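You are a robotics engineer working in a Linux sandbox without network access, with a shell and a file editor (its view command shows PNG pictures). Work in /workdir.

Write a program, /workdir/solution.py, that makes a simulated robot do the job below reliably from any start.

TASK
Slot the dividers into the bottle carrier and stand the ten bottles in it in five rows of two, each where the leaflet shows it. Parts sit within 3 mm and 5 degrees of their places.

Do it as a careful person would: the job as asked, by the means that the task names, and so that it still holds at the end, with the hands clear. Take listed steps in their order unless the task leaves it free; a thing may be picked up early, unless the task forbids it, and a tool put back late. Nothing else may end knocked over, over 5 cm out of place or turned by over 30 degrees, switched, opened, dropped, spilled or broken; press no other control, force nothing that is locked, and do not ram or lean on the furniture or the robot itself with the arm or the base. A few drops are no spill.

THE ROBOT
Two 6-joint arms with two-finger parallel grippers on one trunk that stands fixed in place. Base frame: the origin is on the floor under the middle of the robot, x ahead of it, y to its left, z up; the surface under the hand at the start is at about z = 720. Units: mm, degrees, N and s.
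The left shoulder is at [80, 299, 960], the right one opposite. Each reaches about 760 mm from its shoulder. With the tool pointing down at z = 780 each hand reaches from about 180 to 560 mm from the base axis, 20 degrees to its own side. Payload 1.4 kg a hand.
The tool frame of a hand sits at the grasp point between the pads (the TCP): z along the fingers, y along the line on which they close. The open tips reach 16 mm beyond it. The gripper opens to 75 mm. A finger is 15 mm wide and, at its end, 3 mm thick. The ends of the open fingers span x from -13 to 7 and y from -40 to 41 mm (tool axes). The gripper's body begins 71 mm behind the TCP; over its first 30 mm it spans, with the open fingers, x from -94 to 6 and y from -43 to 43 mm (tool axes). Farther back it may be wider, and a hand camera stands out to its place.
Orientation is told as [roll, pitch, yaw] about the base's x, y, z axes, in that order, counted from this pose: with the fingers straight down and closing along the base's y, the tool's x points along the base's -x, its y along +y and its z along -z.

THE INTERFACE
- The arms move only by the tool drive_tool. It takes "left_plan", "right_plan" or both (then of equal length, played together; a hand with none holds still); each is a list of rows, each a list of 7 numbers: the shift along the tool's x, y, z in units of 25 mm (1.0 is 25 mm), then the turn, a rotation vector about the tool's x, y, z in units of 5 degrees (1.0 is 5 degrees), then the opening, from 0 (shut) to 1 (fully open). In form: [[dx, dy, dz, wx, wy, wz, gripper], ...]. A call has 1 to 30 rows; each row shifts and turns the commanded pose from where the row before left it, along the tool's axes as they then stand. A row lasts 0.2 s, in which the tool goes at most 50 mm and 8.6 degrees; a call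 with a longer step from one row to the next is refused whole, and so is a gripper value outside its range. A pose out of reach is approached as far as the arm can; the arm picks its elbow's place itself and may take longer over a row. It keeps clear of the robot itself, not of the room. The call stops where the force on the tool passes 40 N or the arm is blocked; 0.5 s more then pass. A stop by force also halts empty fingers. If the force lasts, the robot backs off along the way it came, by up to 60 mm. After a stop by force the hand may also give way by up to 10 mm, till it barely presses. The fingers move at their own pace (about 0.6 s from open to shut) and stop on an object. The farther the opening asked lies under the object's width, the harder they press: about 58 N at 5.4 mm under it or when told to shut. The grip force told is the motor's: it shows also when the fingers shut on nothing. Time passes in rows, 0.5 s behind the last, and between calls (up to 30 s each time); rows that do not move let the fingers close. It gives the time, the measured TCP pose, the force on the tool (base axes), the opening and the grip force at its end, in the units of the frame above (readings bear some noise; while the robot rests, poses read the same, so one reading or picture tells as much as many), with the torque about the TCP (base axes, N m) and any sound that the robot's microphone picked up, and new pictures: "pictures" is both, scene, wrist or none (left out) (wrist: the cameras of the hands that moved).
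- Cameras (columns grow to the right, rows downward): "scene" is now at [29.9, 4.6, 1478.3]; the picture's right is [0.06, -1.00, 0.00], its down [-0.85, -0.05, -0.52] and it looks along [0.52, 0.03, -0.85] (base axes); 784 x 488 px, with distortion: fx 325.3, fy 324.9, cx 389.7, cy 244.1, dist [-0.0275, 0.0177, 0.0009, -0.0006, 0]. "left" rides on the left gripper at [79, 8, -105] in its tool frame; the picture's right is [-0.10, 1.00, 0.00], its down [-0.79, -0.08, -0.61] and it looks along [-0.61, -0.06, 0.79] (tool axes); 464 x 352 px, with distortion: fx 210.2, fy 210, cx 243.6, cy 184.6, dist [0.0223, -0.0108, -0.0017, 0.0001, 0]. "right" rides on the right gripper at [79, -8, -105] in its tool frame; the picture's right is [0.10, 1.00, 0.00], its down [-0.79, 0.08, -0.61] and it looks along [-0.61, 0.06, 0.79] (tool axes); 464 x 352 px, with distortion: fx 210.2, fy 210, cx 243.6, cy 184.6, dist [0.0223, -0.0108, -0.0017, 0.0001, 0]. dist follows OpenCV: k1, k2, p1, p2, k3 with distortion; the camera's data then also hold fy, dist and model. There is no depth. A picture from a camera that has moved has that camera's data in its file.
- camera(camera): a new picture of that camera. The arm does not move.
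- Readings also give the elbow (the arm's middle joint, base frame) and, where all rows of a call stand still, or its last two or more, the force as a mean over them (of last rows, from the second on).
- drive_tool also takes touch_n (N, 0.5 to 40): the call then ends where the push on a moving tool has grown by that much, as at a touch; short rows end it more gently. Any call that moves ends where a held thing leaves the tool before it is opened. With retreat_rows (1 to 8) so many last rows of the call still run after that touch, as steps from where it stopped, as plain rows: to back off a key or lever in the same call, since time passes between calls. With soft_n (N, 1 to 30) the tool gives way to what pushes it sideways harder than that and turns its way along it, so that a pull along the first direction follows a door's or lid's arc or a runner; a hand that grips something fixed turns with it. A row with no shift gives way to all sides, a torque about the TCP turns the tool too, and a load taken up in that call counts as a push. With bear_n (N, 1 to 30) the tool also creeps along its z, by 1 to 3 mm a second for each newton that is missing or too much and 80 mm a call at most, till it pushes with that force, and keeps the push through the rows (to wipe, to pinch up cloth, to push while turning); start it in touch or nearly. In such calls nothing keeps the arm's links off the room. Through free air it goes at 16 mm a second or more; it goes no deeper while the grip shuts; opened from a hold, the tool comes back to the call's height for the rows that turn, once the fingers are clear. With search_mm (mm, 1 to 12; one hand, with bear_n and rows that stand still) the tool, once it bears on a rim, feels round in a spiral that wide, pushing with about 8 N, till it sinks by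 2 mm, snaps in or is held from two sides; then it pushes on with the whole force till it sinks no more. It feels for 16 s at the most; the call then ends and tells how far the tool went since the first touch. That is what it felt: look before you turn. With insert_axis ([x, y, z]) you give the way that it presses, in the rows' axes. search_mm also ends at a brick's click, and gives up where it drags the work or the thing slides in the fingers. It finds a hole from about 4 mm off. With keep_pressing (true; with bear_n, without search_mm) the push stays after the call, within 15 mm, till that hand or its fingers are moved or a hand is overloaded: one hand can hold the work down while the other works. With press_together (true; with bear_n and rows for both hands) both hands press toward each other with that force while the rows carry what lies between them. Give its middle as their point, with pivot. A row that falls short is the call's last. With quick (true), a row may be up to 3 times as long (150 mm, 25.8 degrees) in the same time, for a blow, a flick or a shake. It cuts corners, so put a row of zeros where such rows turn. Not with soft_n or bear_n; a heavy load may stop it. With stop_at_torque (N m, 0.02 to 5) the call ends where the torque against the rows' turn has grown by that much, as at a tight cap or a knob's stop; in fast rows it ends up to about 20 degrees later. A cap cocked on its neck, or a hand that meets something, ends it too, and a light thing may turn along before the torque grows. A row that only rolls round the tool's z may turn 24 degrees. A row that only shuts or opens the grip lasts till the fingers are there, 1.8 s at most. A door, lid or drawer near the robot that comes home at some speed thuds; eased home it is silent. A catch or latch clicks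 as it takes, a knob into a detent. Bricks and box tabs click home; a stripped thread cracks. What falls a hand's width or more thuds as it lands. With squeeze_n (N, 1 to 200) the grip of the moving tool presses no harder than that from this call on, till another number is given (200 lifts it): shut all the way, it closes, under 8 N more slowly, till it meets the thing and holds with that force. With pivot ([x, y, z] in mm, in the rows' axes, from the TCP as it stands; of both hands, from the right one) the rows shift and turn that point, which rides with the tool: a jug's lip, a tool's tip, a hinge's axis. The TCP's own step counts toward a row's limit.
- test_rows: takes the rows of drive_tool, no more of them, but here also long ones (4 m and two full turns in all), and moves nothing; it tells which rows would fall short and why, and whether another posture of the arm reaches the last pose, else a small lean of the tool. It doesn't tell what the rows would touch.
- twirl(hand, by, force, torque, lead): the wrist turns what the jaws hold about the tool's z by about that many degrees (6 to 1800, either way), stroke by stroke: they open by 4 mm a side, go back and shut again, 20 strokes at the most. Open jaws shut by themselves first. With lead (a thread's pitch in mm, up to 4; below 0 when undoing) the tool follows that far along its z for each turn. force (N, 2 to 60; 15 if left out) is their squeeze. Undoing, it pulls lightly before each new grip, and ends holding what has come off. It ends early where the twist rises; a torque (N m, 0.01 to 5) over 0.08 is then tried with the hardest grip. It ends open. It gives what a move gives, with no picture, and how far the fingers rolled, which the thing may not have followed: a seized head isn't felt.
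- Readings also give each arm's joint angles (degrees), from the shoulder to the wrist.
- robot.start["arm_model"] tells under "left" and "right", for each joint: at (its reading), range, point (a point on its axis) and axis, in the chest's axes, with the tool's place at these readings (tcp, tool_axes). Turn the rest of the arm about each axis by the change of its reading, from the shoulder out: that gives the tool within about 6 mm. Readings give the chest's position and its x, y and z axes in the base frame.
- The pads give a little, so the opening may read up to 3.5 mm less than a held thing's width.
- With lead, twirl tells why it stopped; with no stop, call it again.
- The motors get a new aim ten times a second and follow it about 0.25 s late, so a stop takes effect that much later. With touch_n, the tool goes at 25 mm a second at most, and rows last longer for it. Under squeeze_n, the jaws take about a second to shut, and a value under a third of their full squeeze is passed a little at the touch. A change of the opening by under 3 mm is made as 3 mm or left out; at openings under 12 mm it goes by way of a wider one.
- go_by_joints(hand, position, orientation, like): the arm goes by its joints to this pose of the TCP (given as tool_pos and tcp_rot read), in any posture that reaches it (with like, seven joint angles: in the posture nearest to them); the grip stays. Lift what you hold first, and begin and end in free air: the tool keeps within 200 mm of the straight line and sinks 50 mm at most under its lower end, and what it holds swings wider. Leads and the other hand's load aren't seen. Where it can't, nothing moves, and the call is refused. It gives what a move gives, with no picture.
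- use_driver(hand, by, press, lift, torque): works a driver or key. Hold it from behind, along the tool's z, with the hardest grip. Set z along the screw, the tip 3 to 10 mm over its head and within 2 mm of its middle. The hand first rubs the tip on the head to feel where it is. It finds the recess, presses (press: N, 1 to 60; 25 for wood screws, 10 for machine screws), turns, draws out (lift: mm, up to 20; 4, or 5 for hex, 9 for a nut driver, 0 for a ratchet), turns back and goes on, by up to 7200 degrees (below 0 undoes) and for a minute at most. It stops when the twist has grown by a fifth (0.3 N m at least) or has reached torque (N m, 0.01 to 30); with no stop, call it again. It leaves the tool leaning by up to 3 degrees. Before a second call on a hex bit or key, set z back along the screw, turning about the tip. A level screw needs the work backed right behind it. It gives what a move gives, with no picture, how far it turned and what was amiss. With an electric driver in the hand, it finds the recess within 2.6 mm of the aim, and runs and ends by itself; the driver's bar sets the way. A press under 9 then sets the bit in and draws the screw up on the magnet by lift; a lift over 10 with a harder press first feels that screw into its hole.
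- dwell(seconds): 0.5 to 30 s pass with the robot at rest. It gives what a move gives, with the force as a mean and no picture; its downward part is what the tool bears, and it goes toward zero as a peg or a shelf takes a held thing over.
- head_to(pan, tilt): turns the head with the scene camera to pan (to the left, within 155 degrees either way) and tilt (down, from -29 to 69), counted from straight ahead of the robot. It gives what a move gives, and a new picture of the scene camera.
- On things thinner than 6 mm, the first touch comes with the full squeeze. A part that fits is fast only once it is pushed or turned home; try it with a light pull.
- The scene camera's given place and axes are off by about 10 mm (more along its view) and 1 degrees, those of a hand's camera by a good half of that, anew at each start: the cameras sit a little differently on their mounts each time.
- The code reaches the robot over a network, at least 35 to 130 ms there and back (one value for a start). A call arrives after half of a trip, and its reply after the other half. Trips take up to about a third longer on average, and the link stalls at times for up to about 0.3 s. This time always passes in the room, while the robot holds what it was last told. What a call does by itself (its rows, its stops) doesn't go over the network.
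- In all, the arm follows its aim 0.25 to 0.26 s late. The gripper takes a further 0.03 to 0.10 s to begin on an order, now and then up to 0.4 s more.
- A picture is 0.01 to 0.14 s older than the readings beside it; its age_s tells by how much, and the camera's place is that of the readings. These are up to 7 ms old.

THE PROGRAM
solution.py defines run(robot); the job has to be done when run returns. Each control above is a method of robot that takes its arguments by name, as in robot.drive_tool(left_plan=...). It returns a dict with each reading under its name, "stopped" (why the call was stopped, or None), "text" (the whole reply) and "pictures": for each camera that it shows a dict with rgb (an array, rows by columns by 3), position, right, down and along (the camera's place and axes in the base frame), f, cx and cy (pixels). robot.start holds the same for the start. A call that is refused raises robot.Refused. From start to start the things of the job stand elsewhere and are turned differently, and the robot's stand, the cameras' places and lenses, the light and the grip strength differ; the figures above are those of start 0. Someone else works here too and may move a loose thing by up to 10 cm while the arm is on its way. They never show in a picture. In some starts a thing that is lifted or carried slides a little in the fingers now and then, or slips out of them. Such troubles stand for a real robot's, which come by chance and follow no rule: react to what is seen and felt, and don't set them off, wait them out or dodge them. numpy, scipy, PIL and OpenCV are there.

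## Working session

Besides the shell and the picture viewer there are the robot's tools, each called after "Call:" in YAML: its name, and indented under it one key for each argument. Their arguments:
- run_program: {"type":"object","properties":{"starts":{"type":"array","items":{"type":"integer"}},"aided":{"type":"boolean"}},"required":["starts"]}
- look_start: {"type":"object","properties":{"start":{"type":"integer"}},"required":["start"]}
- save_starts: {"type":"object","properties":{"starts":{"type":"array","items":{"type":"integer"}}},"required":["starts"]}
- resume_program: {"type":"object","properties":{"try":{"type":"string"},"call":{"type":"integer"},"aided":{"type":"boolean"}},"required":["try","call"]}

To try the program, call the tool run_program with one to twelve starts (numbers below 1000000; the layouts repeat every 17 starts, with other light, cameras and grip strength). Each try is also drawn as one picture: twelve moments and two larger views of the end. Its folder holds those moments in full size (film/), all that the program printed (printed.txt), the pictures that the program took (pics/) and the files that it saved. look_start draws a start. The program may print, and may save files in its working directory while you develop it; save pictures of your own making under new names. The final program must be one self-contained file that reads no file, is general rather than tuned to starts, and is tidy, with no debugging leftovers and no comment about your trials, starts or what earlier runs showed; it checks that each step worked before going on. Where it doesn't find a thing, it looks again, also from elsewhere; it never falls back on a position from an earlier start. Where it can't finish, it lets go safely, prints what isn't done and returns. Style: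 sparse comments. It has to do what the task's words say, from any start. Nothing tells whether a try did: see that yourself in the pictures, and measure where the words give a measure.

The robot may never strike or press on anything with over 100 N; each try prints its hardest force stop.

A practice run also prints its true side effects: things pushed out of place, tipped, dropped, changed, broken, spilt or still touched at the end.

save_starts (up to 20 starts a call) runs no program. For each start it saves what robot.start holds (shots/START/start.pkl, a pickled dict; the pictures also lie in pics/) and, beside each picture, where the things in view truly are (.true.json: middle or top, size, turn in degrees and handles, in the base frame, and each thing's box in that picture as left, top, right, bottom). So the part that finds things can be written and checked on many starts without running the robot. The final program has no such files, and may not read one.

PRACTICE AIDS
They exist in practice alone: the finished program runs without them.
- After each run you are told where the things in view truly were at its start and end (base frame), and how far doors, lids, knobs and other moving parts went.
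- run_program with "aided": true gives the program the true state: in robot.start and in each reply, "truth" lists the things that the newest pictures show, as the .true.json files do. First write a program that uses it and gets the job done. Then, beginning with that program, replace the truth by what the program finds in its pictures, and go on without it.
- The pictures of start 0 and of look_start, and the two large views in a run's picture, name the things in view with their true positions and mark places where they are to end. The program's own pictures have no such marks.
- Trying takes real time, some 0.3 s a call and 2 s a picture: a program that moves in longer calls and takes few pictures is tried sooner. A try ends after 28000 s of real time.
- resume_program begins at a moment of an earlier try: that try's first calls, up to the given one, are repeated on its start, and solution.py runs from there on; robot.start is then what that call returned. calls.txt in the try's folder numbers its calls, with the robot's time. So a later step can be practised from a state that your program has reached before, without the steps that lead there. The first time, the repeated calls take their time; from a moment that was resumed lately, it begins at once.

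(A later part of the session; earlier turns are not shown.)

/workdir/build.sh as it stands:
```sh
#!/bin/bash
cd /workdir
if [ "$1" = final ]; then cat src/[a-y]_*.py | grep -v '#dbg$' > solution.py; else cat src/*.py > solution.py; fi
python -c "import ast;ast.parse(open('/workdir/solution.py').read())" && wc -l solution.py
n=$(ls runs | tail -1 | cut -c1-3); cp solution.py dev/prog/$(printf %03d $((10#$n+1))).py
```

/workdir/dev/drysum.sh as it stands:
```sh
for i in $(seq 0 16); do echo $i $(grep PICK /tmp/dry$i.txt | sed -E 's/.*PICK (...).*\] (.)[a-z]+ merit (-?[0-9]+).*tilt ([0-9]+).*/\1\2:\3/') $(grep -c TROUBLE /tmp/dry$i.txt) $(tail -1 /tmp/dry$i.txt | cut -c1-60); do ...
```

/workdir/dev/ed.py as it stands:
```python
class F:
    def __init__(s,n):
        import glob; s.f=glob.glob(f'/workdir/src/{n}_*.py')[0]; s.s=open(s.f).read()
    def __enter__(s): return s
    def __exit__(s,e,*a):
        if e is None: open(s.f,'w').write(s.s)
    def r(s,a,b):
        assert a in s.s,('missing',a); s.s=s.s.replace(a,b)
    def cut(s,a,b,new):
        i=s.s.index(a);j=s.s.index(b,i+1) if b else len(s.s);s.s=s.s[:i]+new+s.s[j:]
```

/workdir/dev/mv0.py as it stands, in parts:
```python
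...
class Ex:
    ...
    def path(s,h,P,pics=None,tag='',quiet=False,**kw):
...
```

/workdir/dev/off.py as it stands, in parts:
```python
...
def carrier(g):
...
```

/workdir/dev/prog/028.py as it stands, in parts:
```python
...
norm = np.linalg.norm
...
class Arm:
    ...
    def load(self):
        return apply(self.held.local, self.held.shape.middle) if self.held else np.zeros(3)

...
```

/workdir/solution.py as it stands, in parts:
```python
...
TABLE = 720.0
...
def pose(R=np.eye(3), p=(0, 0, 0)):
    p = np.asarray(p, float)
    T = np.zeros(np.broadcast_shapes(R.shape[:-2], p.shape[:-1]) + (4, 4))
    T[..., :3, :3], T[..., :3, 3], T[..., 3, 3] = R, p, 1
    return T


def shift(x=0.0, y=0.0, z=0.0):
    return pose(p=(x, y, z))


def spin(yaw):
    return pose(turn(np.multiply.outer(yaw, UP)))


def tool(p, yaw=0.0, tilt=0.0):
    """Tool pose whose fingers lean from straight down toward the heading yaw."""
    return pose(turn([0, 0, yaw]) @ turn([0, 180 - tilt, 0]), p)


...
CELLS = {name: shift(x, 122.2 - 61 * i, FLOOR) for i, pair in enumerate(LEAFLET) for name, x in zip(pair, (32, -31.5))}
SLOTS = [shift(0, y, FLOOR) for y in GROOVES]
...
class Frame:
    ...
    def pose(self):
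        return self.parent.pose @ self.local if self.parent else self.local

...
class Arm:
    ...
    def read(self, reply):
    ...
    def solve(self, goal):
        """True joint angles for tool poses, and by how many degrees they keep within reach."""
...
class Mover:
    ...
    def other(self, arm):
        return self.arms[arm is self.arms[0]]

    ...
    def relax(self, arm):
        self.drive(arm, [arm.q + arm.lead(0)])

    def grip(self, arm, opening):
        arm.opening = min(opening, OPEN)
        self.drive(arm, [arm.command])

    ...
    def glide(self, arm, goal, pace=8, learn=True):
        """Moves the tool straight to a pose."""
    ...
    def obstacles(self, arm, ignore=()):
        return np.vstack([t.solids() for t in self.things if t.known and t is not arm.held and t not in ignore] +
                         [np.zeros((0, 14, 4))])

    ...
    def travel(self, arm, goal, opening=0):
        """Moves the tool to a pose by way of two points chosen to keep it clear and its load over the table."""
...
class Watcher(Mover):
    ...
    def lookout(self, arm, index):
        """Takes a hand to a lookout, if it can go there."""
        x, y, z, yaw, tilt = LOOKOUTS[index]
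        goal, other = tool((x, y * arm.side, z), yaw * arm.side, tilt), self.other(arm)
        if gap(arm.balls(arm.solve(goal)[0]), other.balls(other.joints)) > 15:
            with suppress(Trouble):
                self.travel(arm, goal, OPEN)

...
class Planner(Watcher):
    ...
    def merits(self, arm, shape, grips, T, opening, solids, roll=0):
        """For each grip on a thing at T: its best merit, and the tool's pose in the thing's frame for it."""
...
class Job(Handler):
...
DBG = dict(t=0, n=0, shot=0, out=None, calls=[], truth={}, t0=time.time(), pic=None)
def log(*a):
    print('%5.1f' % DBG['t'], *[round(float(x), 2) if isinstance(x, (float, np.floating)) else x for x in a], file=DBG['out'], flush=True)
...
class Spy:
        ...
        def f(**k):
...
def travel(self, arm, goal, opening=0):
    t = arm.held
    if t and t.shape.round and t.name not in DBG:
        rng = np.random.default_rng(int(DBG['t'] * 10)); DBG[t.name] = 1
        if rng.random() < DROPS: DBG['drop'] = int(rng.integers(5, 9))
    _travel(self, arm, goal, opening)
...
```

```bash
cd /workdir/dev; cat sm.sh fin.py; bash sm.sh 028 | cut -c1-220; grep -h FINAL ../runs/028_start{1044,1048,53}/out.txt | cut -c1-130
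```

```text
for d in /workdir/runs/$1*; do echo "== $(basename $d) picks $(grep -c PICK $d/out.txt) sunkfail $(grep -c 'sunk False' $d/out.txt)/$(grep -c sunk $d/out.txt)"; grep -E "TROUBLE|REFUS|STEP .* [2-9] [0-9inf.]+$" $d/out.txt | sed -E 's/; the commanded.*//; s/ bottle//; s/TROUBLE/!/; s/STEP //; s/the //g; s/^ *([0-9]+)\.[0-9]/\1/' | cut -c1-60 | head -${2:-16} | tr '\n' '|'; echo; done
import sys,re,glob,numpy as np
for d in sorted(glob.glob(f'/workdir/runs/{sys.argv[1]}*')):
    s=open(d+'/out.txt').read();v=lambda x:np.hypot(*np.array(x.split(),float)[:2])
    e=[v(x) for x in re.findall(r'FINAL \w+ \w+ \[(.*?)\]',s)];t=[v(x) for x in re.findall(r'FINAL .*true \[(.*?)\]',s)]
    print(d[-2:],'%.1f/%.1f'%(max(e),max(t,default=-1)),end='  ')
== 028_start1015 picks 18 sunkfail 0/4
461 green 2 2.3|
== 028_start1044 picks 20 sunkfail 0/4
49 ! stopped in row 6 (left hand): held thing left tool|58 first divider 2 144.23|369 ! black does not get over its cell|373 black 2 inf|448 pink 2 2.72|740 purple 2 4.89|
== 028_start1047 picks 18 sunkfail 0/4
403 black 2 2.18|
== 028_start1048 picks 19 sunkfail 0/4
376 black 2 2.2|914 black 3 2.42|
== 028_start2023 picks 20 sunkfail 0/4
192 ! stopped in row 6 (left hand): held thing left tool|204 third divider 2 60.79|364 black 2 3.14|559 blue 2 2.05|
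== 028_start2032 picks 19 sunkfail 0/4
458 green 2 3.01|548 blue 2 3.47|
== 028_start2040 picks 18 sunkfail 0/5
286 third divider 2 60.87|
== 028_start2062 picks 20 sunkfail 0/4
123 ! stopped in row 7 (left hand): held thing left tool|134 second divider 2 60.82|377 black 2 2.03|856 black 3 2.59|
== 028_start53 picks 18 sunkfail 0/4
358 black 2 2.69|
== 028_start54 picks 20 sunkfail 0/4
523 blue 2 2.14|567 blue 3 2.63|594 blue 4 2.95|
946.0 FINAL first divider [-0.53  0.32 -0.03] 0.98 true [-1.87 -1.53  0.52] tilt 0 abs [11.14 -4.7  -0.58]
946.0 FINAL second divider [ 0.47 -0.02  0.  ] 0.34 true [-0.29 -0.51  0.51] tilt 0 abs [10.55 -6.06 -0.54]
946.0 FINAL third divider [ 0.43 -0.46 -0.05] 0.22 true [ 1.3  -0.5   0.49] tilt 0 abs [ 8.92 -6.49 -0.58]
946.0 FINAL fourth divider [ 0.57  0.19 -0.07] 0.31 true [ 1.89 -0.5   0.48] tilt 0 abs [ 8.47 -5.84 -0.58]
946.0 FINAL black bottle [ 1.06  0.86 -0.08] 0.02 true [-0.18  0.09  0.97] tilt 0 abs [11.03 -5.78 -1.09]
946.0 FINAL pink bottle [ 0.17 -0.93  0.04] 0.04 true [-1.66 -2.54  0.53] tilt 0 abs [11.63 -4.94 -0.52]
946.0 FINAL green bottle [-0.86  0.62 -0.08] 0.08 true [-1.59  0.08 -0.04] tilt 0 abs [10.52 -6.   -0.07]
946.0 FINAL blue bottle [-0.06 -1.39  0.02] 0.02 true [-1.07 -2.53 -0.04] tilt 0 abs [10.81 -5.4   0.03]
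946.0 FINAL coral bottle [ 0.8  -0.61 -0.  ] 0.01 true [ 1.01 -0.9   0.29] tilt 0 abs [ 9.57 -6.24 -0.33]
946.0 FINAL lilac bottle [-0.28 -0.08 -0.04] 0.11 true [-0.49 -1.53 -0.05] tilt 0 abs [10.01 -5.09 -0.02]
946.0 FINAL purple bottle [ 0.07 -0.81 -0.1 ] 0.02 true [ 1.6  -0.9   0.28] tilt 0 abs [ 8.25 -6.43 -0.41]
946.0 FINAL white bottle [ 0.57  0.92 -0.  ] 0.09 true [ 1.1  -0.52  0.23] tilt 0 abs [ 9.27 -5.09 -0.27]
946.0 FINAL yellow bottle [-0.76 -0.7   0.21] 0.03 true [ 1.19 -0.9   0.36] tilt 0 abs [ 7.83 -6.32 -0.18]
946.0 FINAL grey bottle [-0.77 -1.61  0.11] 0.02 true [ 0.71 -2.52  0.37] tilt 0 abs [ 8.32 -5.61 -0.29]
969.5 FINAL first divider [-0.03  0.71  0.02] 1.46 true [-1.31  0.23  0.54] tilt 0 abs [-6.73 -3.2  -0.57]
969.5 FINAL second divider [ 0.85  0.18 -0.08] 0.86 true [ 0.07 -0.44  0.51] tilt 0 abs [-7.15 -2.88 -0.64]
969.5 FINAL third divider [ 0.41  0.23 -0.1 ] 0.24 true [-0.2   0.39  0.49] tilt 0 abs [-7.59 -3.55 -0.63]
969.5 FINAL fourth divider [0.38 0.02 0.  ] 0.07 true [ 1.19 -0.27  0.46] tilt 0 abs [-8.74 -2.61 -0.5 ]
969.5 FINAL black bottle [ 0.68  1.05 -0.04] 0.09 true [-0.35  0.54  1.05] tilt 0 abs [-6.96 -3.07 -1.14]
969.5 FINAL pink bottle [-1.04 -0.72 -0.14] 0.07 true [-2.6  -1.35  0.51] tilt 0 abs [-6.42 -3.15 -0.69]
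969.5 FINAL green bottle [-0.51  0.19 -0.03] 0.07 true [-1.19  0.08  0.02] tilt 0 abs [-7.43 -3.32 -0.1 ]
969.5 FINAL blue bottle [-0.37  0.03 -0.05] 0.08 true [-0.64 -0.73 -0.07] tilt 0 abs [-7.57 -2.57 -0.03]
969.5 FINAL coral bottle [-0.58  0.77 -0.01] 0.01 true [-0.53  1.28  0.34] tilt 0 abs [-8.34 -3.63 -0.39]
969.5 FINAL lilac bottle [-0.64 -0.81 -0.14] 0.05 true [-0.56 -0.83 -0.1 ] tilt 0 abs [-8.17 -3.13 -0.09]
969.5 FINAL purple bottle [1.24 0.43 0.  ] 0.08 true [0.86 0.61 0.31] tilt 0 abs [-7.81 -3.48 -0.36]
969.5 FINAL white bottle [-0.94 -0.17 -0.05] 0.12 true [-0.47 -0.93  0.17] tilt 0 abs [-8.27 -2.3  -0.27]
969.5 FINAL yellow bottle [-0.31 -0.13  0.01] 0.09 true [0.97 0.52 0.38] tilt 0 abs [-9.53 -3.32 -0.41]
969.5 FINAL grey bottle [-0.78 -0.92 -0.17] 0.09 true [-0.36 -1.02  0.29] tilt 0 abs [-8.46 -2.93 -0.51]
834.7 FINAL first divider [0.57 0.51 0.15] 1.48 true [-0.1  -1.41  0.5 ] tilt 0 abs [ 8.04 -9.73 -0.4 ]
834.7 FINAL second divider [0.64 0.38 0.03] 0.3 true [ 0.25 -0.09  0.5 ] tilt 0 abs [  6.24 -10.91  -0.51]
834.7 FINAL third divider [0.59 0.68 0.02] 0.28 true [0.74 0.24 0.5 ] tilt 0 abs [  4.4  -10.63  -0.52]
834.7 FINAL fourth divider [-0.16  0.05  0.02] 0.42 true [ 0.41 -0.57  0.5 ] tilt 0 abs [  2.69 -10.14  -0.51]
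834.7 FINAL black bottle [-1.78  0.57  0.16] 0.03 true [-2.74 -0.12  0.95] tilt 0 abs [  8.72 -11.75  -0.85]
834.7 FINAL pink bottle [-0.33  0.14  0.03] 0.06 true [-0.89 -0.77  0.5 ] tilt 0 abs [  8.57 -10.13  -0.5 ]
834.7 FINAL green bottle [-0.49  0.09  0.05] 0.03 true [-0.11 -0.46 -0.05] tilt 0 abs [  6.05 -11.47   0.05]
834.7 FINAL blue bottle [-0.83 -1.39  0.02] 0.06 true [-1.07 -2.57 -0.05] tilt 0 abs [ 6.96 -9.57  0.05]
834.7 FINAL coral bottle [-1.16  0.04  0.05] 0.03 true [-0.6  -0.29  0.3 ] tilt 0 abs [  4.53 -11.43  -0.3 ]
834.7 FINAL lilac bottle [-1.65 -0.47  0.07] 0.09 true [-1.72 -1.41 -0.05] tilt 0 abs [ 5.47 -9.55  0.11]
834.7 FINAL purple bottle [ 0.   -0.22  0.01] 0.02 true [ 1.04 -0.79  0.3 ] tilt 0 abs [  2.78 -10.92  -0.33]
834.7 FINAL white bottle [ 1.1   1.33 -0.01] 0.06 true [1.58 0.38 0.25] tilt 0 abs [ 3.65 -9.3  -0.28]
834.7 FINAL yellow bottle [0.88 0.05 0.03] 0.02 true [ 1.54 -0.46  0.39] tilt 0 abs [  1.83 -10.84  -0.41]
834.7 FINAL grey bottle [ 0.15 -0.02  0.04] 0.02 true [ 1.25 -0.44  0.39] tilt 0 abs [ 1.62 -9.48 -0.36]
```

```bash
cd /workdir/dev; cat > tru.py <<'E'
import sys,glob,pickle,re,numpy as np
N='black pink green blue coral lilac purple white yellow grey'.split()
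for d in sorted(glob.glob(f'/workdir/runs/{sys.argv[1]}*')):
    C=pickle.load(open(d+'/calls.pkl','rb'));T={}
    for n,k,r in C:
        if not isinstance(r,str) and r.get('pictures'):
            for t in r.get('truth',[]): T[t['name']]=t
    if not T: continue
    c=T['bottle carrier'];a=np.radians(c['yaw']+90);R=np.array([[np.cos(a),-np.sin(a)],[np.sin(a),np.cos(a)]])
    P=np.array([(np.subtract([t for n,t in T.items() if b in n][0]['centre'],c['centre'])[:2])@R for b in N])
    G=np.array([((32,-32)[i%2],122-61*(i//2)) for i in range(10)]);e=np.linalg.norm(P-G,axis=1)
    print(d.split('_')[1],'max %.1f'%e.max(),N[e.argmax()],'rms %.1f'%np.sqrt((e**2).mean()),'mean',(P-G).mean(0).round(1))
E
python tru.py 028; grep -l "find carrier" ../runs/0{0[5-9],1,2}*/out.txt 2>/dev/null | while read f; do n=$(grep -c "find carrier 0\." $f); [ $n -gt 1 ] && { echo $f; grep "find carrier 0\." $f | head -3; }; done; cat dry.sh
```

```text
start1015 max 2.0 coral rms 1.3 mean [-0.5 -0.2]
start1044 max 2.0 pink rms 1.4 mean [ 0.3 -1. ]
start1047 max 1.9 blue rms 1.2 mean [0.1 0.3]
start1048 max 1.9 pink rms 1.0 mean [-0.1  0.1]
start2023 max 1.3 lilac rms 0.8 mean [-0.3 -0. ]
start2032 max 1.8 blue rms 1.2 mean [0.5 0.3]
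start2040 max 1.5 white rms 0.9 mean [-0.   0.3]
start2062 max 1.9 white rms 1.1 mean [-0.3  0.2]
start53 max 2.7 black rms 1.7 mean [ 0.1 -0.5]
start54 max 1.8 pink rms 1.3 mean [-0.3  0.1]
../runs/028_start2023/out.txt
  6.3   find carrier 0.7 [579.97   3.26 720.  ] [-0.    0.   14.31]
 64.1   find carrier 0.71 [523.51  14.46 719.99] [-0.    0.   15.68]
cd /workdir/dev
(for i in 0 2 4 6 8 10 12 14 16; do python t5.py $i > /tmp/dry$i.txt 2>&1; done) & (for i in 1 3 5 7 9 11 13 15; do python t5.py $i > /tmp/dry$i.txt 2>&1; done); wait
bash drysum.sh
```

```bash
cd /workdir/dev; cat t5.py; cat > rc.py <<'E'
import pickle,io
exec(open('/workdir/solution.py').read());DBG['out']=io.StringIO()
class R: start=pickle.load(open('/workdir/shots/1001/start.pkl','rb'))
job=Job(R);C=job.carrier;C.known=True
side=dict(pink=0,coral=0,white=0)
for x,y,yaw in eval(sys.argv[1]):
    C.local=shift(x,y,TABLE)@spin(yaw);row=[]
    for t in job.things[1:]: t.known=False
    for t,place in list(zip(job.dividers,SLOTS))+[(b,CELLS[b.name]) for b in job.bottles]:
        T=C.pose@place
        m=[job.merits(a,t.shape,t.shape.grips,T,t.shape.width+8,job.obstacles(a))[0].max() for a in job.arms]
        row.append('%s %d/%d'%(t.name[:3],*np.maximum(m,-99)));t.local=T;t.known=True
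    print(x,y,yaw,' '.join(row))
E
python rc.py "[(x,y,a) for x in (450,580,610,640,670) for y,a in((0,0),(0,-20),(0,15),(50,0),(-50,0))]"
```

```text
# kinematic dry run with true poses and a perfect robot
from lib import *
class Fake:
    class Refused(Exception): pass
    def __init__(s,st):
        s.start=st;s.r=dict(st,stopped=None,text='');s.n=0
        s.ch={h:Chain(st['arm_model'][h],shift(*st['chest position'])) for h in('left','right')}
        s.T={h:pose(Rotation.from_euler('xyz',st[h+'_tcp_rot'],degrees=True).as_matrix()@np.diag([-1,1,-1]),st[h+'_tool_pos']) for h in s.ch}
    def drive_tool(s,**k):
        for h in s.ch:
            for r in k.get(h+'_plan',[]):
                r=np.array(r);assert norm(r[:3])<=2 and norm(r[3:6])*5<=8.6,r
                s.T[h]=s.T[h]@pose(turn(r[3:6]*5),r[:3]*25);DBG['t']+=.2
            if h+'_plan' in k:
                s.r[h+'_tool_pos']=s.T[h][:3,3];s.r[h+'_tcp_rot']=Rotation.from_matrix(s.T[h][:3,:3]@np.diag([-1,1,-1])).as_euler('xyz',degrees=True)
                s.r[h+'_joint angles']=np.insert(s.ch[h].inverse(s.T[h])[0],2,0);s.r[h+'_gripper_width']=r[6]*75 or s.w
        DBG['t']+=.6;DBG['last']=s.r
        return s.r
Arm.lead=lambda s,w,q=None:np.zeros(6)
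class Dry(Job):
    def take_over(s,a): pass
    def look(s,arms=None):
        DBG['t']+=.4 if arms else 1
        return {t:.8 for t in s.things}
    def pick(s,t,plan): s.robot.w=t.shape.width;Job.pick(s,t,plan)
    def survey(s):
        D=list(s.dividers)
        for t in s.robot.start['truth']:
            n=t['name'];k=[b for b in s.bottles if b.name in n]
            th=s.carrier if n=='bottle carrier' else D.pop() if n=='divider' else k[0] if k else None
            if th: th.put(tpose(t),None,np.ones(6));th.known=True
        s.votes[:]=(GROUND[:,0]>340)&(GROUND[:,1]>-550)
        for t in s.robot.start['truth']:
            if 'tray' in t['name']: s.votes[(abs(apply(inv(tpose(t)),GROUND)[:,:2])<130).all(1)]=0
        s.map_table()
        for a in s.arms: s.lookout(a,2)
for n in sys.argv[1:]:
    t0=time.time();DBG['t']=0;j=Dry(Fake(shot(int(n))));j.survey();j.work();j.finish();print('cpu',time.time()-t0)
450 0 0 div 23/22 div 25/24 div 24/25 div 22/23 bla 25/25 pin 17/14 gre 21/25 blu 11/15 cor 21/25 lil 18/20 pur 14/25 whi 16/19 yel -19/24 gre -5/15
450 0 -20 div 23/14 div 25/24 div 25/24 div 23/22 bla 25/25 pin 16/14 gre 22/25 blu 13/15 cor 19/25 lil 18/19 pur 15/25 whi 17/18 yel 7/25 gre 9/16
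450 0 15 div 22/23 div 24/25 div 24/25 div 14/23 bla 25/25 pin 16/14 gre 24/25 blu 11/15 cor 25/24 lil 18/19 pur 16/24 whi 15/18 yel -36/24 gre -9/15
450 50 0 div 23/15 div 25/24 div 25/24 div 22/23 bla 25/25 pin 16/14 gre 21/25 blu 13/15 cor 23/25 lil 18/20 pur 17/25 whi 16/19 yel 0/24 gre 12/16
450 -50 0 div 23/22 div 24/25 div 24/25 div 15/23 bla 25/25 pin 17/14 gre 21/25 blu 9/15 cor 19/25 lil 18/20 pur 14/24 whi 16/18 yel -35/24 gre -13/15
580 0 0 div 23/15 div 25/25 div 25/25 div 15/23 bla 25/22 pin 17/13 gre 19/21 blu 4/15 cor 19/21 lil 18/20 pur 5/24 whi 17/18 yel -50/24 gre -13/15
580 0 -20 div 23/-99 div 25/17 div 25/24 div 19/22 bla 25/-21 pin 16/13 gre 20/23 blu 14/15 cor 19/25 lil 17/20 pur 15/25 whi 17/18 yel 0/25 gre 0/16
580 0 15 div 22/16 div 24/25 div 22/25 div -18/23 bla 25/25 pin 17/13 gre 18/20 blu 3/15 cor 18/19 lil 18/19 pur -9/15 whi 13/18 yel -69/18 gre -51/15
580 50 0 div 23/-1 div 25/23 div 25/25 div 15/22 bla 25/-2 pin 17/13 gre 19/20 blu 11/15 cor 19/20 lil 18/19 pur 14/25 whi 17/18 yel -38/24 gre -4/15
580 -50 0 div 22/15 div 25/25 div 23/25 div -1/23 bla 25/25 pin 17/14 gre 19/24 blu 3/15 cor 18/22 lil 17/19 pur -16/24 whi 15/18 yel -71/23 gre -33/15
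610 0 0 div 22/14 div 25/25 div 25/25 div 13/22 bla 25/16 pin 17/13 gre 19/20 blu 5/15 cor 19/19 lil 17/19 pur -7/21 whi 17/18 yel -68/24 gre -18/15
610 0 -20 div 21/-99 div 25/2 div 25/24 div 15/21 bla 25/-99 pin 16/13 gre 20/18 blu 14/15 cor 19/21 lil 17/19 pur 12/25 whi 17/19 yel -7/25 gre 0/16
610 0 15 div 22/15 div 24/25 div 16/25 div -99/22 bla 25/25 pin 17/13 gre 18/20 blu 3/15 cor 14/19 lil 16/19 pur -22/15 whi 9/18 yel -99/16 gre -61/15
610 50 0 div 23/-14 div 25/18 div 25/25 div 15/20 bla 25/-99 pin 17/13 gre 19/17 blu 10/15 cor 19/19 lil 18/19 pur 8/19 whi 17/18 yel -47/24 gre -8/15
610 -50 0 div 20/15 div 25/25 div 18/25 div -14/23 bla 25/25 pin 17/13 gre 17/20 blu 3/15 cor 14/21 lil 16/19 pur -31/22 whi 13/18 yel -99/23 gre -50/15
640 0 0 div 19/-1 div 25/20 div 20/25 div -1/19 bla 25/-99 pin 17/13 gre 19/19 blu 3/15 cor 15/18 lil 16/19 pur -20/14 whi 15/18 yel -99/21 gre -33/15
640 0 -20 div 16/-99 div 25/-26 div 25/21 div 16/18 bla 25/-99 pin 16/8 gre 20/7 blu 14/15 cor 19/19 lil 16/19 pur 6/25 whi 17/19 yel -49/25 gre -1/16
640 0 15 div 19/15 div 24/25 div -3/25 div -99/17 bla 25/21 pin 17/13 gre 16/20 blu 2/15 cor 13/18 lil 16/19 pur -60/13 whi 0/18 yel -99/12 gre -93/15
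640 50 0 div 22/-80 div 25/12 div 25/22 div 15/15 bla 25/-99 pin 17/10 gre 19/-99 blu 6/15 cor 19/17 lil 16/19 pur -3/13 whi 17/18 yel -67/21 gre -12/15
640 -50 0 div 15/15 div 22/25 div 12/25 div -99/22 bla 25/19 pin 17/13 gre 15/20 blu 3/15 cor 11/19 lil 16/19 pur -99/15 whi 9/18 yel -99/21 gre -83/15
670 0 0 div 15/-15 div 23/15 div 15/23 div -15/15 bla 25/-99 pin 17/12 gre 15/-99 blu 3/15 cor 11/16 lil 16/19 pur -99/12 whi 12/18 yel -99/17 gre -59/15
670 0 -20 div 16/-99 div 24/-99 div 22/14 div 16/15 bla 24/-99 pin 16/-99 gre 17/-99 blu 12/15 cor 14/14 lil 16/19 pur -18/25 whi 17/19 yel -99/25 gre -2/16
670 0 15 div 15/14 div 17/20 div -62/24 div -99/16 bla 25/-99 pin 17/13 gre 13/16 blu 2/15 cor 6/15 lil 16/18 pur -99/11 whi -23/18 yel -99/4 gre -99/14
670 50 0 div 18/-99 div 25/-12 div 21/17 div 11/15 bla 25/-99 pin 17/-99 gre 19/-99 blu 6/15 cor 15/2 lil 16/19 pur -19/11 whi 17/18 yel -99/17 gre -19/15
670 -50 0 div 15/11 div 17/21 div -12/25 div -99/18 bla 25/-99 pin 17/13 gre 13/19 blu 2/15 cor -53/17 lil 16/19 pur -99/13 whi -2/18 yel -99/17 gre -99/15
```

```bash
cd /workdir/dev; cat > mvs.py <<'E'
import sys,glob,pickle,os,numpy as np
cnt=0
for d in sorted(glob.glob('/workdir/runs/*')):
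    if not os.path.exists(d+'/calls.pkl') or os.path.basename(d)[:3] in('013','014'): continue
    C=pickle.load(open(d+'/calls.pkl','rb'));T={};out=[];near={};t=0
    for n,k,r in C:
        if isinstance(r,str): continue
        t=r.get('time_s',t)
        if 'left_tool_pos' in r:
            for nm,x in T.items():
                if min(np.linalg.norm(np.subtract(r[h+'_tool_pos'],x)) for h in('left','right') )<95 and 'tray' not in nm and 'carrier' not in nm: near[nm]=1
        for x in r.get('truth',[]) if r.get('pictures') else []:
            nm=x['name']
            if nm=='divider': continue
            if nm in T and not near.get(nm) and np.linalg.norm(np.subtract(x['centre'],T[nm]))>15: out.append((round(t),nm,np.subtract(x['centre'],T[nm]).tolist()))
            T[nm]=x['centre']
    cnt+=bool(T) and t>300
    if out: print(os.path.basename(d),out[:4])
print(cnt)
E
python mvs.py
```

```text
028_start2023 [(64, 'bottle carrier', [-53.0, 0.0, 0.0])]
42
```

```bash
cd /workdir/dev; cat > _e.py <<'E'
from ed import F
with F('z') as f:
    f.r('_run = run\n','''SHOVE = 1
_work = Job.work
def work(self):
    if SHOVE:
        k = int(abs(self.robot.start['left_tool_pos'][0]) * 10) % 5
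        d = [(95, 0), (85, 25), (85, -25), (-85, 0), (70, 15)][k]
        C = self.carrier.pose
        opts = [(a, C @ shift(-65, 0, 55) @ tool((0, 0, 0), 0, t) @ spin(y)) for a in self.arms for y in (90, -90) for t in (0, 10, 20)]
        sc = [min(10, *(a.solve(shift(*m, z) @ T)[1] for m in (d, (0, 0)) for z in (0, 60))) - 5 * T[2, 2] for a, T in opts]
        a, T = opts[np.argmax(sc)]; log('SHOVE', d, max(sc))
        self.lookout(self.other(a), 0)
        self.travel(a, shift(z=60) @ T, 30); self.glide(a, T); self.grip(a, 0)
        with suppress(Trouble): self.glide(a, shift(*d) @ T, 4, learn=False)
        self.relax(a); self.grip(a, 30)
        with suppress(Trouble): self.glide(a, shift(z=70) @ a.pose)
        self.lookout(a, 0)
    _work(self)
Job.work = work
_run = run
''')
E
python _e.py; sed -i 's/^n=.*/n=$(ls runs | tail -1 | cut -c1-3); cp solution.py dev\/prog\/$(printf %03d $((10#$n+1))).py/' ../build.sh; ../build.sh
```

```text
2040 solution.py
```

Call:
run_program:
  starts: [63,64,65,66,68,79]
  aided: true

```text
start 63: the program ran to its end; ended at 45 s after 23 calls; force stops 0; side effects: none; picture: runs/029_start63/film.png
truly, at the start (base frame, mm): bottle carrier middle [555.0, -12.0, 771.0], turned -92.0 degrees; divider middle [510.0, 379.0, 760.0], turned -89.0 degrees; divider middle [511.0, 329.0, 760.0], turned -89.0 degrees; divider middle [512.0, 279.0, 760.0], turned -89.0 degrees; divider middle [513.0, 229.0, 760.0], turned -89.0 degrees; small black sports bottle middle [396.0, -374.0, 801.0], turned -2.0 degrees; small pink bottle middle [388.0, 302.0, 792.0], turned 38.0 degrees; small green bottle middle [572.0, -248.0, 798.0], turned 72.0 degrees; small blue bottle middle [399.0, -284.0, 793.0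], turned 109.0 degrees; coral pocket flask middle [390.0, 216.0, 800.0], turned 149.0 degrees; small lilac bottle middle [567.0, -420.0, 798.0], turned -177.0 degrees; purple pocket flask middle [486.0, -245.0, 800.0], turned -140.0 degrees; small white bottle middle [387.0, 388.0, 799.0], turned -100.0 degrees; small yellow bottle middle [481.0, -417.0, 785.0], turned -66.0 degrees; small grey bottle middle [539.0, -333.0, 787.0], turned -29.0 degrees; small bottle tray middle [484.0, -331.0, 726.0], turned -92.0 degrees
truly, at the end (base frame, mm): bottle carrier middle [555.0, -12.0, 771.0], turned -92.0 degrees; divider middle [510.0, 379.0, 760.0], turned -89.0 degrees; divider middle [511.0, 329.0, 760.0], turned -89.0 degrees; divider middle [512.0, 279.0, 760.0], turned -89.0 degrees; divider middle [513.0, 229.0, 760.0], turned -89.0 degrees; small black sports bottle middle [396.0, -374.0, 801.0], turned -2.0 degrees; small pink bottle middle [388.0, 302.0, 792.0], turned 38.0 degrees; small green bottle middle [572.0, -248.0, 798.0], turned 72.0 degrees; small blue bottle middle [399.0, -284.0, 793.0], turned 109.0 degrees; coral pocket flask middle [390.0, 216.0, 800.0], turned 149.0 degrees; small lilac bottle middle [567.0, -420.0, 798.0], turned -177.0 degrees; purple pocket flask middle [486.0, -245.0, 800.0], turned -140.0 degrees; small white bottle middle [387.0, 388.0, 799.0], turned -100.0 degrees; small yellow bottle middle [481.0, -417.0, 785.0], turned -66.0 degrees; small grey bottle middle [539.0, -333.0, 787.0], turned -29.0 degrees; divider tray middle [476.0, 304.0, 732.0], turned -89.0 degrees
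The work broke off: Trouble('out of reach')
Not done: the first divider is not in its place.
Not done: the second divider is not in its place.
Not done: the third divider is not in its place.
Not done: the fourth divider is not in its place.
Not done: the black bottle is not in its place.
Not done: the pink bottle is not in its place.
Not done: the green bottle is not in its place.
Not done: the blue bottle is not in its place.
Not done: the coral bottle is not in its place.
Not done: the lilac bottle is not in its place.
Not done: the purple bottle is not in its place.
Not done: the white bottle is not in its place.
Not done: the yellow bottle is not in its place.
Not done: the grey bottle is not in its place.

start 64: the program ran to its end; ended at 915 s after 921 calls; force stops 0; side effects: none; picture: runs/029_start64/film.png
truly, at the start (base frame, mm): bottle carrier middle [528.0, 3.0, 771.0], turned -99.0 degrees; divider middle [571.0, 417.0, 760.0], turned -91.0 degrees; divider middle [570.0, 367.0, 760.0], turned -91.0 degrees; divider middle [569.0, 318.0, 760.0], turned -91.0 degrees; divider middle [568.0, 268.0, 760.0], turned -91.0 degrees; small black sports bottle middle [392.0, -358.0, 801.0], turned -1.0 degrees; small pink bottle middle [447.0, 345.0, 792.0], turned 36.0 degrees; small green bottle middle [566.0, -230.0, 798.0], turned 73.0 degrees; small blue bottle middle [393.0, -268.0, 793.0], turned 110.0 degrees; coral pocket flask middle [445.0, 259.0, 800.0], turned 147.0 degrees; small lilac bottle middle [563.0, -402.0, 798.0], turned -176.0 degrees; purple pocket flask middle [480.0, -228.0, 800.0], turned -139.0 degrees; small white bottle middle [449.0, 431.0, 799.0], turned -102.0 degrees; small yellow bottle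 middle [477.0, -400.0, 785.0], turned -65.0 degrees; small grey bottle middle [533.0, -315.0, 787.0], turned -28.0 degrees; small bottle tray middle [478.0, -314.0, 726.0], turned -91.0 degrees
truly, at the end (base frame, mm): bottle carrier middle [589.0, -24.0, 771.0], turned -99.0 degrees; divider middle [574.0, -114.0, 766.0], turned -99.0 degrees; divider middle [584.0, -54.0, 766.0], turned -99.0 degrees; divider middle [594.0, 6.0, 766.0], turned -99.0 degrees; divider middle [604.0, 67.0, 766.0], turned -99.0 degrees; small black sports bottle middle [641.0, 91.0, 808.0], turned -29.0 degrees; small pink bottle middle [576.0, 102.0, 798.0], turned -122.0 degrees; small green bottle middle [631.0, 30.0, 804.0], turned 135.0 degrees; small blue bottle middle [567.0, 41.0, 799.0], turned 172.0 degrees; coral pocket flask middle [621.0, -30.0, 806.0], turned 108.0 degrees; small lilac bottle middle [558.0, -18.0, 804.0], turned -134.0 degrees; purple pocket flask middle [610.0, -89.0, 806.0], turned -88.0 degrees; small white bottle middle [548.0, -77.0, 805.0], turned -162.0 degrees; small yellow bottle middle [600.0, -149.0, 791.0], turned -15.0 degrees; small grey bottle middle [536.0, -139.0, 793.0], turned 12.0 degrees; small bottle tray middle [479.0, -314.0, 726.0], turned -91.0 degrees

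start 65: the program ran to its end; ended at 900 s after 875 calls; force stops 0; side effects: none; picture: runs/029_start65/film.png
truly, at the start (base frame, mm): bottle carrier middle [533.0, -4.0, 771.0], turned -92.0 degrees; divider middle [560.0, 393.0, 760.0], turned -100.0 degrees; divider middle [550.0, 344.0, 760.0], turned -100.0 degrees; divider middle [541.0, 295.0, 760.0], turned -100.0 degrees; divider middle [532.0, 246.0, 760.0], turned -100.0 degrees; small black sports bottle middle [387.0, -364.0, 801.0], turned 0.0 degrees; small pink bottle middle [425.0, 342.0, 792.0], turned 27.0 degrees; small green bottle middle [559.0, -233.0, 798.0], turned 74.0 degrees; small blue bottle middle [387.0, -274.0, 793.0], turned 111.0 degrees; coral pocket flask middle [409.0, 257.0, 800.0], turned 138.0 degrees; small lilac bottle middle [559.0, -405.0, 798.0], turned -175.0 degrees; purple pocket flask middle [473.0, -233.0, 800.0], turned -138.0 degrees; small white bottle middle [441.0, 426.0, 799.0], turned -111.0 degrees; small yellow bottle middle [473.0, -405.0, 785.0], turned -64.0 degrees; small grey bottle middle [528.0, -319.0, 787.0], turned -27.0 degrees; small bottle tray middle [473.0, -319.0, 726.0], turned -90.0 degrees
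truly, at the end (base frame, mm): bottle carrier middle [592.0, 11.0, 771.0], turned -94.0 degrees; divider middle [586.0, -80.0, 766.0], turned -94.0 degrees; divider middle [590.0, -20.0, 766.0], turned -94.0 degrees; divider middle [595.0, 41.0, 766.0], turned -94.0 degrees; divider middle [599.0, 101.0, 766.0], turned -94.0 degrees; small black sports bottle middle [632.0, 130.0, 808.0], turned -17.0 degrees; small pink bottle middle [570.0, 134.0, 798.0], turned -6.0 degrees; small green bottle middle [628.0, 69.0, 804.0], turned 129.0 degrees; small blue bottle middle [565.0, 73.0, 799.0], turned 116.0 degrees; coral pocket flask middle [625.0, 8.0, 806.0], turned 142.0 degrees; small lilac bottle middle [561.0, 13.0, 804.0], turned -130.0 degrees; purple pocket flask middle [620.0, -53.0, 806.0], turned -83.0 degrees; small white bottle middle [557.0, -48.0, 805.0], turned -157.0 degrees; small yellow bottle middle [617.0, -113.0, 791.0], turned 51.0 degrees; small grey bottle middle [554.0, -110.0, 793.0], turned 28.0 degrees; small bottle tray middle [473.0, -319.0, 726.0], turned -90.0 degrees

start 66: the program ran to its end; ended at 911 s after 787 calls; force stops 0; side effects: none; picture: runs/029_start66/film.png
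truly, at the start (base frame, mm): bottle carrier middle [526.0, -1.0, 771.0], turned -91.0 degrees; divider middle [554.0, 393.0, 760.0], turned -97.0 degrees; divider middle [547.0, 344.0, 760.0], turned -97.0 degrees; divider middle [541.0, 294.0, 760.0], turned -97.0 degrees; divider middle [534.0, 245.0, 760.0], turned -97.0 degrees; small black sports bottle middle [390.0, -360.0, 801.0], turned -2.0 degrees; small pink bottle middle [422.0, 335.0, 792.0], turned 30.0 degrees; small green bottle middle [566.0, -236.0, 798.0], turned 72.0 degrees; small blue bottle middle [393.0, -270.0, 793.0], turned 109.0 degrees; coral pocket flask middle [411.0, 250.0, 800.0], turned 141.0 degrees; small lilac bottle middle [560.0, -408.0, 798.0], turned -177.0 degrees; purple pocket flask middle [480.0, -233.0, 800.0], turned -140.0 degrees; small white bottle middle [433.0, 420.0, 799.0], turned -108.0 degrees; small yellow bottle middle [474.0, -405.0, 785.0], turned -66.0 degrees; small grey bottle middle [532.0, -321.0, 787.0], turned -29.0 degrees; small bottle tray middle [477.0, -319.0, 726.0], turned -92.0 degrees
truly, at the end (base frame, mm): bottle carrier middle [575.0, 8.0, 771.0], turned -93.0 degrees; divider middle [571.0, -83.0, 766.0], turned -93.0 degrees; divider middle [574.0, -23.0, 766.0], turned -93.0 degrees; divider middle [576.0, 37.0, 766.0], turned -93.0 degrees; divider middle [579.0, 99.0, 766.0], turned -93.0 degrees; small black sports bottle middle [613.0, 128.0, 808.0], turned -25.0 degrees; small pink bottle middle [549.0, 130.0, 798.0], turned -13.0 degrees; small green bottle middle [609.0, 67.0, 804.0], turned 129.0 degrees; small blue bottle middle [546.0, 68.0, 799.0], turned 174.0 degrees; coral pocket flask middle [607.0, 6.0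, 806.0], turned 148.0 degrees; small lilac bottle middle [543.0, 8.0, 804.0], turned -120.0 degrees; purple pocket flask middle [604.0, -55.0, 806.0], turned -82.0 degrees; small white bottle middle [540.0, -52.0, 805.0], turned -101.0 degrees; small yellow bottle middle [602.0, -116.0, 791.0], turned 2.0 degrees; small grey bottle middle [537.0, -113.0, 793.0], turned 29.0 degrees; small bottle tray middle [477.0, -319.0, 726.0], turned -92.0 degrees

start 68: the program ran to its end; ended at 46 s after 23 calls; force stops 0; side effects: none; picture: runs/029_start68/film.png
truly, at the start (base frame, mm): bottle carrier middle [580.0, 10.0, 771.0], turned -75.0 degrees; divider middle [554.0, 425.0, 760.0], turned -94.0 degrees; divider middle [550.0, 375.0, 760.0], turned -94.0 degrees; divider middle [547.0, 325.0, 760.0], turned -94.0 degrees; divider middle [543.0, 275.0, 760.0], turned -94.0 degrees; small black sports bottle middle [391.0, -375.0, 801.0], turned 1.0 degrees; small pink bottle middle [426.0, 359.0, 792.0], turned 33.0 degrees; small green bottle middle [561.0, -241.0, 798.0], turned 75.0 degrees; small blue bottle middle [390.0, -285.0, 793.0], turned 112.0 degrees; coral pocket flask middle [419.0, 273.0, 800.0], turned 144.0 degrees; small lilac bottle middle [564.0, -413.0, 798.0], turned -174.0 degrees; purple pocket flask middle [475.0, -242.0, 800.0], turned -137.0 degrees; small white bottle middle [432.0, 445.0, 799.0], turned -105.0 degrees; small yellow bottle middle [478.0, -414.0, 785.0], turned -63.0 degrees; small grey bottle middle [532.0, -328.0, 787.0], turned -26.0 degrees; small bottle tray middle [477.0, -328.0, 726.0], turned -89.0 degrees
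truly, at the end (base frame, mm): bottle carrier middle [580.0, 10.0, 771.0], turned -75.0 degrees; divider middle [554.0, 425.0, 760.0], turned -94.0 degrees; divider middle [550.0, 375.0, 760.0], turned -94.0 degrees; divider middle [547.0, 325.0, 760.0], turned -94.0 degrees; divider middle [543.0, 275.0, 760.0], turned -94.0 degrees; small black sports bottle middle [391.0, -375.0, 801.0], turned 1.0 degrees; small pink bottle middle [426.0, 359.0, 792.0], turned 33.0 degrees; small green bottle middle [561.0, -241.0, 798.0], turned 75.0 degrees; small blue bottle middle [390.0, -285.0, 793.0], turned 112.0 degrees; coral pocket flask middle [419.0, 273.0, 800.0], turned 144.0 degrees; small lilac bottle middle [564.0, -413.0, 798.0], turned -174.0 degrees; purple pocket flask middle [475.0, -242.0, 800.0], turned -137.0 degrees; small white bottle middle [432.0, 445.0, 799.0], turned -105.0 degrees; small yellow bottle middle [478.0, -414.0, 785.0], turned -63.0 degrees; small grey bottle middle [532.0, -328.0, 787.0], turned -26.0 degrees; small bottle tray middle [477.0, -328.0, 726.0], turned -89.0 degrees
The work broke off: Trouble('out of reach')
Not done: the first divider is not in its place.
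Not done: the second divider is not in its place.
Not done: the third divider is not in its place.
Not done: the fourth divider is not in its place.
Not done: the black bottle is not in its place.
Not done: the pink bottle is not in its place.
Not done: the green bottle is not in its place.
Not done: the blue bottle is not in its place.
Not done: the coral bottle is not in its place.
Not done: the lilac bottle is not in its place.
Not done: the purple bottle is not in its place.
Not done: the white bottle is not in its place.
Not done: the yellow bottle is not in its place.
Not done: the grey bottle is not in its place.

start 79: the program ran to its end; ended at 920 s after 844 calls; force stops 0; side effects: none; picture: runs/029_start79/film.png
truly, at the start (base frame, mm): bottle carrier middle [562.0, -18.0, 771.0], turned -111.0 degrees; divider middle [521.0, 438.0, 760.0], turned -80.0 degrees; divider middle [530.0, 388.0, 760.0], turned -80.0 degrees; divider middle [539.0, 339.0, 760.0], turned -80.0 degrees; divider middle [547.0, 290.0, 760.0], turned -80.0 degrees; small black sports bottle middle [392.0, -395.0, 801.0], turned 1.0 degrees; small pink bottle middle [413.0, 342.0, 792.0], turned 47.0 degrees; small green bottle middle [562.0, -262.0, 798.0], turned 75.0 degrees; small blue bottle middle [390.0, -305.0, 793.0], turned 112.0 degrees; coral pocket flask middle [428.0, 258.0, 800.0], turned 158.0 degrees; small lilac bottle middle [564.0, -434.0, 798.0], turned -174.0 degrees; purple pocket flask middle [476.0, -263.0, 800.0], turned -137.0 degrees; small white bottle middle [398.0, 427.0, 799.0], turned -91.0 degrees; small yellow bottle middle [478.0, -435.0, 785.0], turned -63.0 degrees; small grey bottle middle [532.0, -348.0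, 787.0], turned -26.0 degrees; small bottle tray middle [477.0, -349.0, 726.0], turned -89.0 degrees
truly, at the end (base frame, mm): bottle carrier middle [497.0, -18.0, 771.0], turned -111.0 degrees; divider middle [465.0, -104.0, 766.0], turned -111.0 degrees; divider middle [486.0, -47.0, 766.0], turned -111.0 degrees; divider middle [507.0, 10.0, 766.0], turned -111.0 degrees; divider middle [529.0, 67.0, 766.0], turned -110.0 degrees; small black sports bottle middle [570.0, 84.0, 808.0], turned 19.0 degrees; small pink bottle middle [509.0, 108.0, 798.0], turned -95.0 degrees; small green bottle middle [547.0, 27.0, 804.0], turned 125.0 degrees; small blue bottle middle [488.0, 50.0, 799.0], turned 140.0 degrees; coral pocket flask middle [526.0, -29.0, 806.0], turned 118.0 degrees; small lilac bottle middle [467.0, -7.0, 804.0], turned -134.0 degrees; purple pocket flask middle [504.0, -86.0, 806.0], turned -70.0 degrees; small white bottle middle [446.0, -64.0, 805.0], turned -122.0 degrees; small yellow bottle middle [483.0, -144.0, 791.0], turned 16.0 degrees; small grey bottle middle [424.0, -122.0, 793.0], turned 13.0 degrees; small bottle tray middle [477.0, -349.0, 726.0], turned -89.0 degrees
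```

```bash
cd /workdir/dev; grep -h -A12 SHOVE ../runs/029_start6[38]/out.txt | grep -E "SHOVE|self\.|CRASH" | cut -c1-120; python tru.py 029 | grep -v -E "t63|t68"; bash sm.sh 029 | cut -c1-200; cat > _e.py <<'E'
from ed import F
with F('z') as f:
    f.cut('        k = int(abs(self.robot','        self.lookout(a, 0)\n','''        C = self.carrier.pose; d = C[:2, 0] * 112
        opts = [(a, C @ shift(-100, 0, 50) @ tool((0, 0, 0), -a.side * y, t)) for a in self.arms for y in (0, 20, 40) for t in (20, 30, 40)]
        sc = [min(5, *(a.solve(shift(*m, z) @ T)[1] for m in (d, (0, 0)) for z in (0, 60))) - 5 * T[2, 2] for a, T in opts]
        a, T = opts[np.argmax(sc)]; log('SHOVE', d, max(sc))
        self.lookout(self.other(a), 0)
        self.travel(a, shift(z=60) @ T, 0); self.glide(a, T)
        with suppress(Trouble): self.glide(a, shift(*d) @ T, 4, learn=False)
        with suppress(Trouble): self.glide(a, shift(-50, 0, 70) @ a.pose)
''')
E
python _e.py; ../build.sh
```

```text
 24.7 SHOVE (95, 0) -94.0
 40.7 CRASH Traceback (most recent call last):
    self.travel(a, shift(z=60) @ T, 30); self.glide(a, T); self.grip(a, 0)
 25.4 SHOVE (85, 25) -94.0
 41.0 CRASH Traceback (most recent call last):
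    self.travel(a, shift(z=60) @ T, 30); self.glide(a, T); self.grip(a, 0)
start64 max 2.4 grey rms 1.5 mean [-0.2  0.2]
start65 max 2.9 grey rms 1.5 mean [ 0.9 -0.6]
start66 max 2.6 blue rms 1.3 mean [ 0.  -0.9]
start79 max 2.0 pink rms 1.2 mean [-0.5 -0.5]
== 029_start63 picks 0 sunkfail 0/0

== 029_start64 picks 18 sunkfail 0/4
529 green 2 3.39|
== 029_start65 picks 18 sunkfail 0/4
850 grey 2 2.22|
== 029_start66 picks 18 sunkfail 0/4
553 blue 2 1.93|
== 029_start68 picks 0 sunkfail 0/0

== 029_start79 picks 18 sunkfail 0/4
401 black 2 2.09|
2037 solution.py
```

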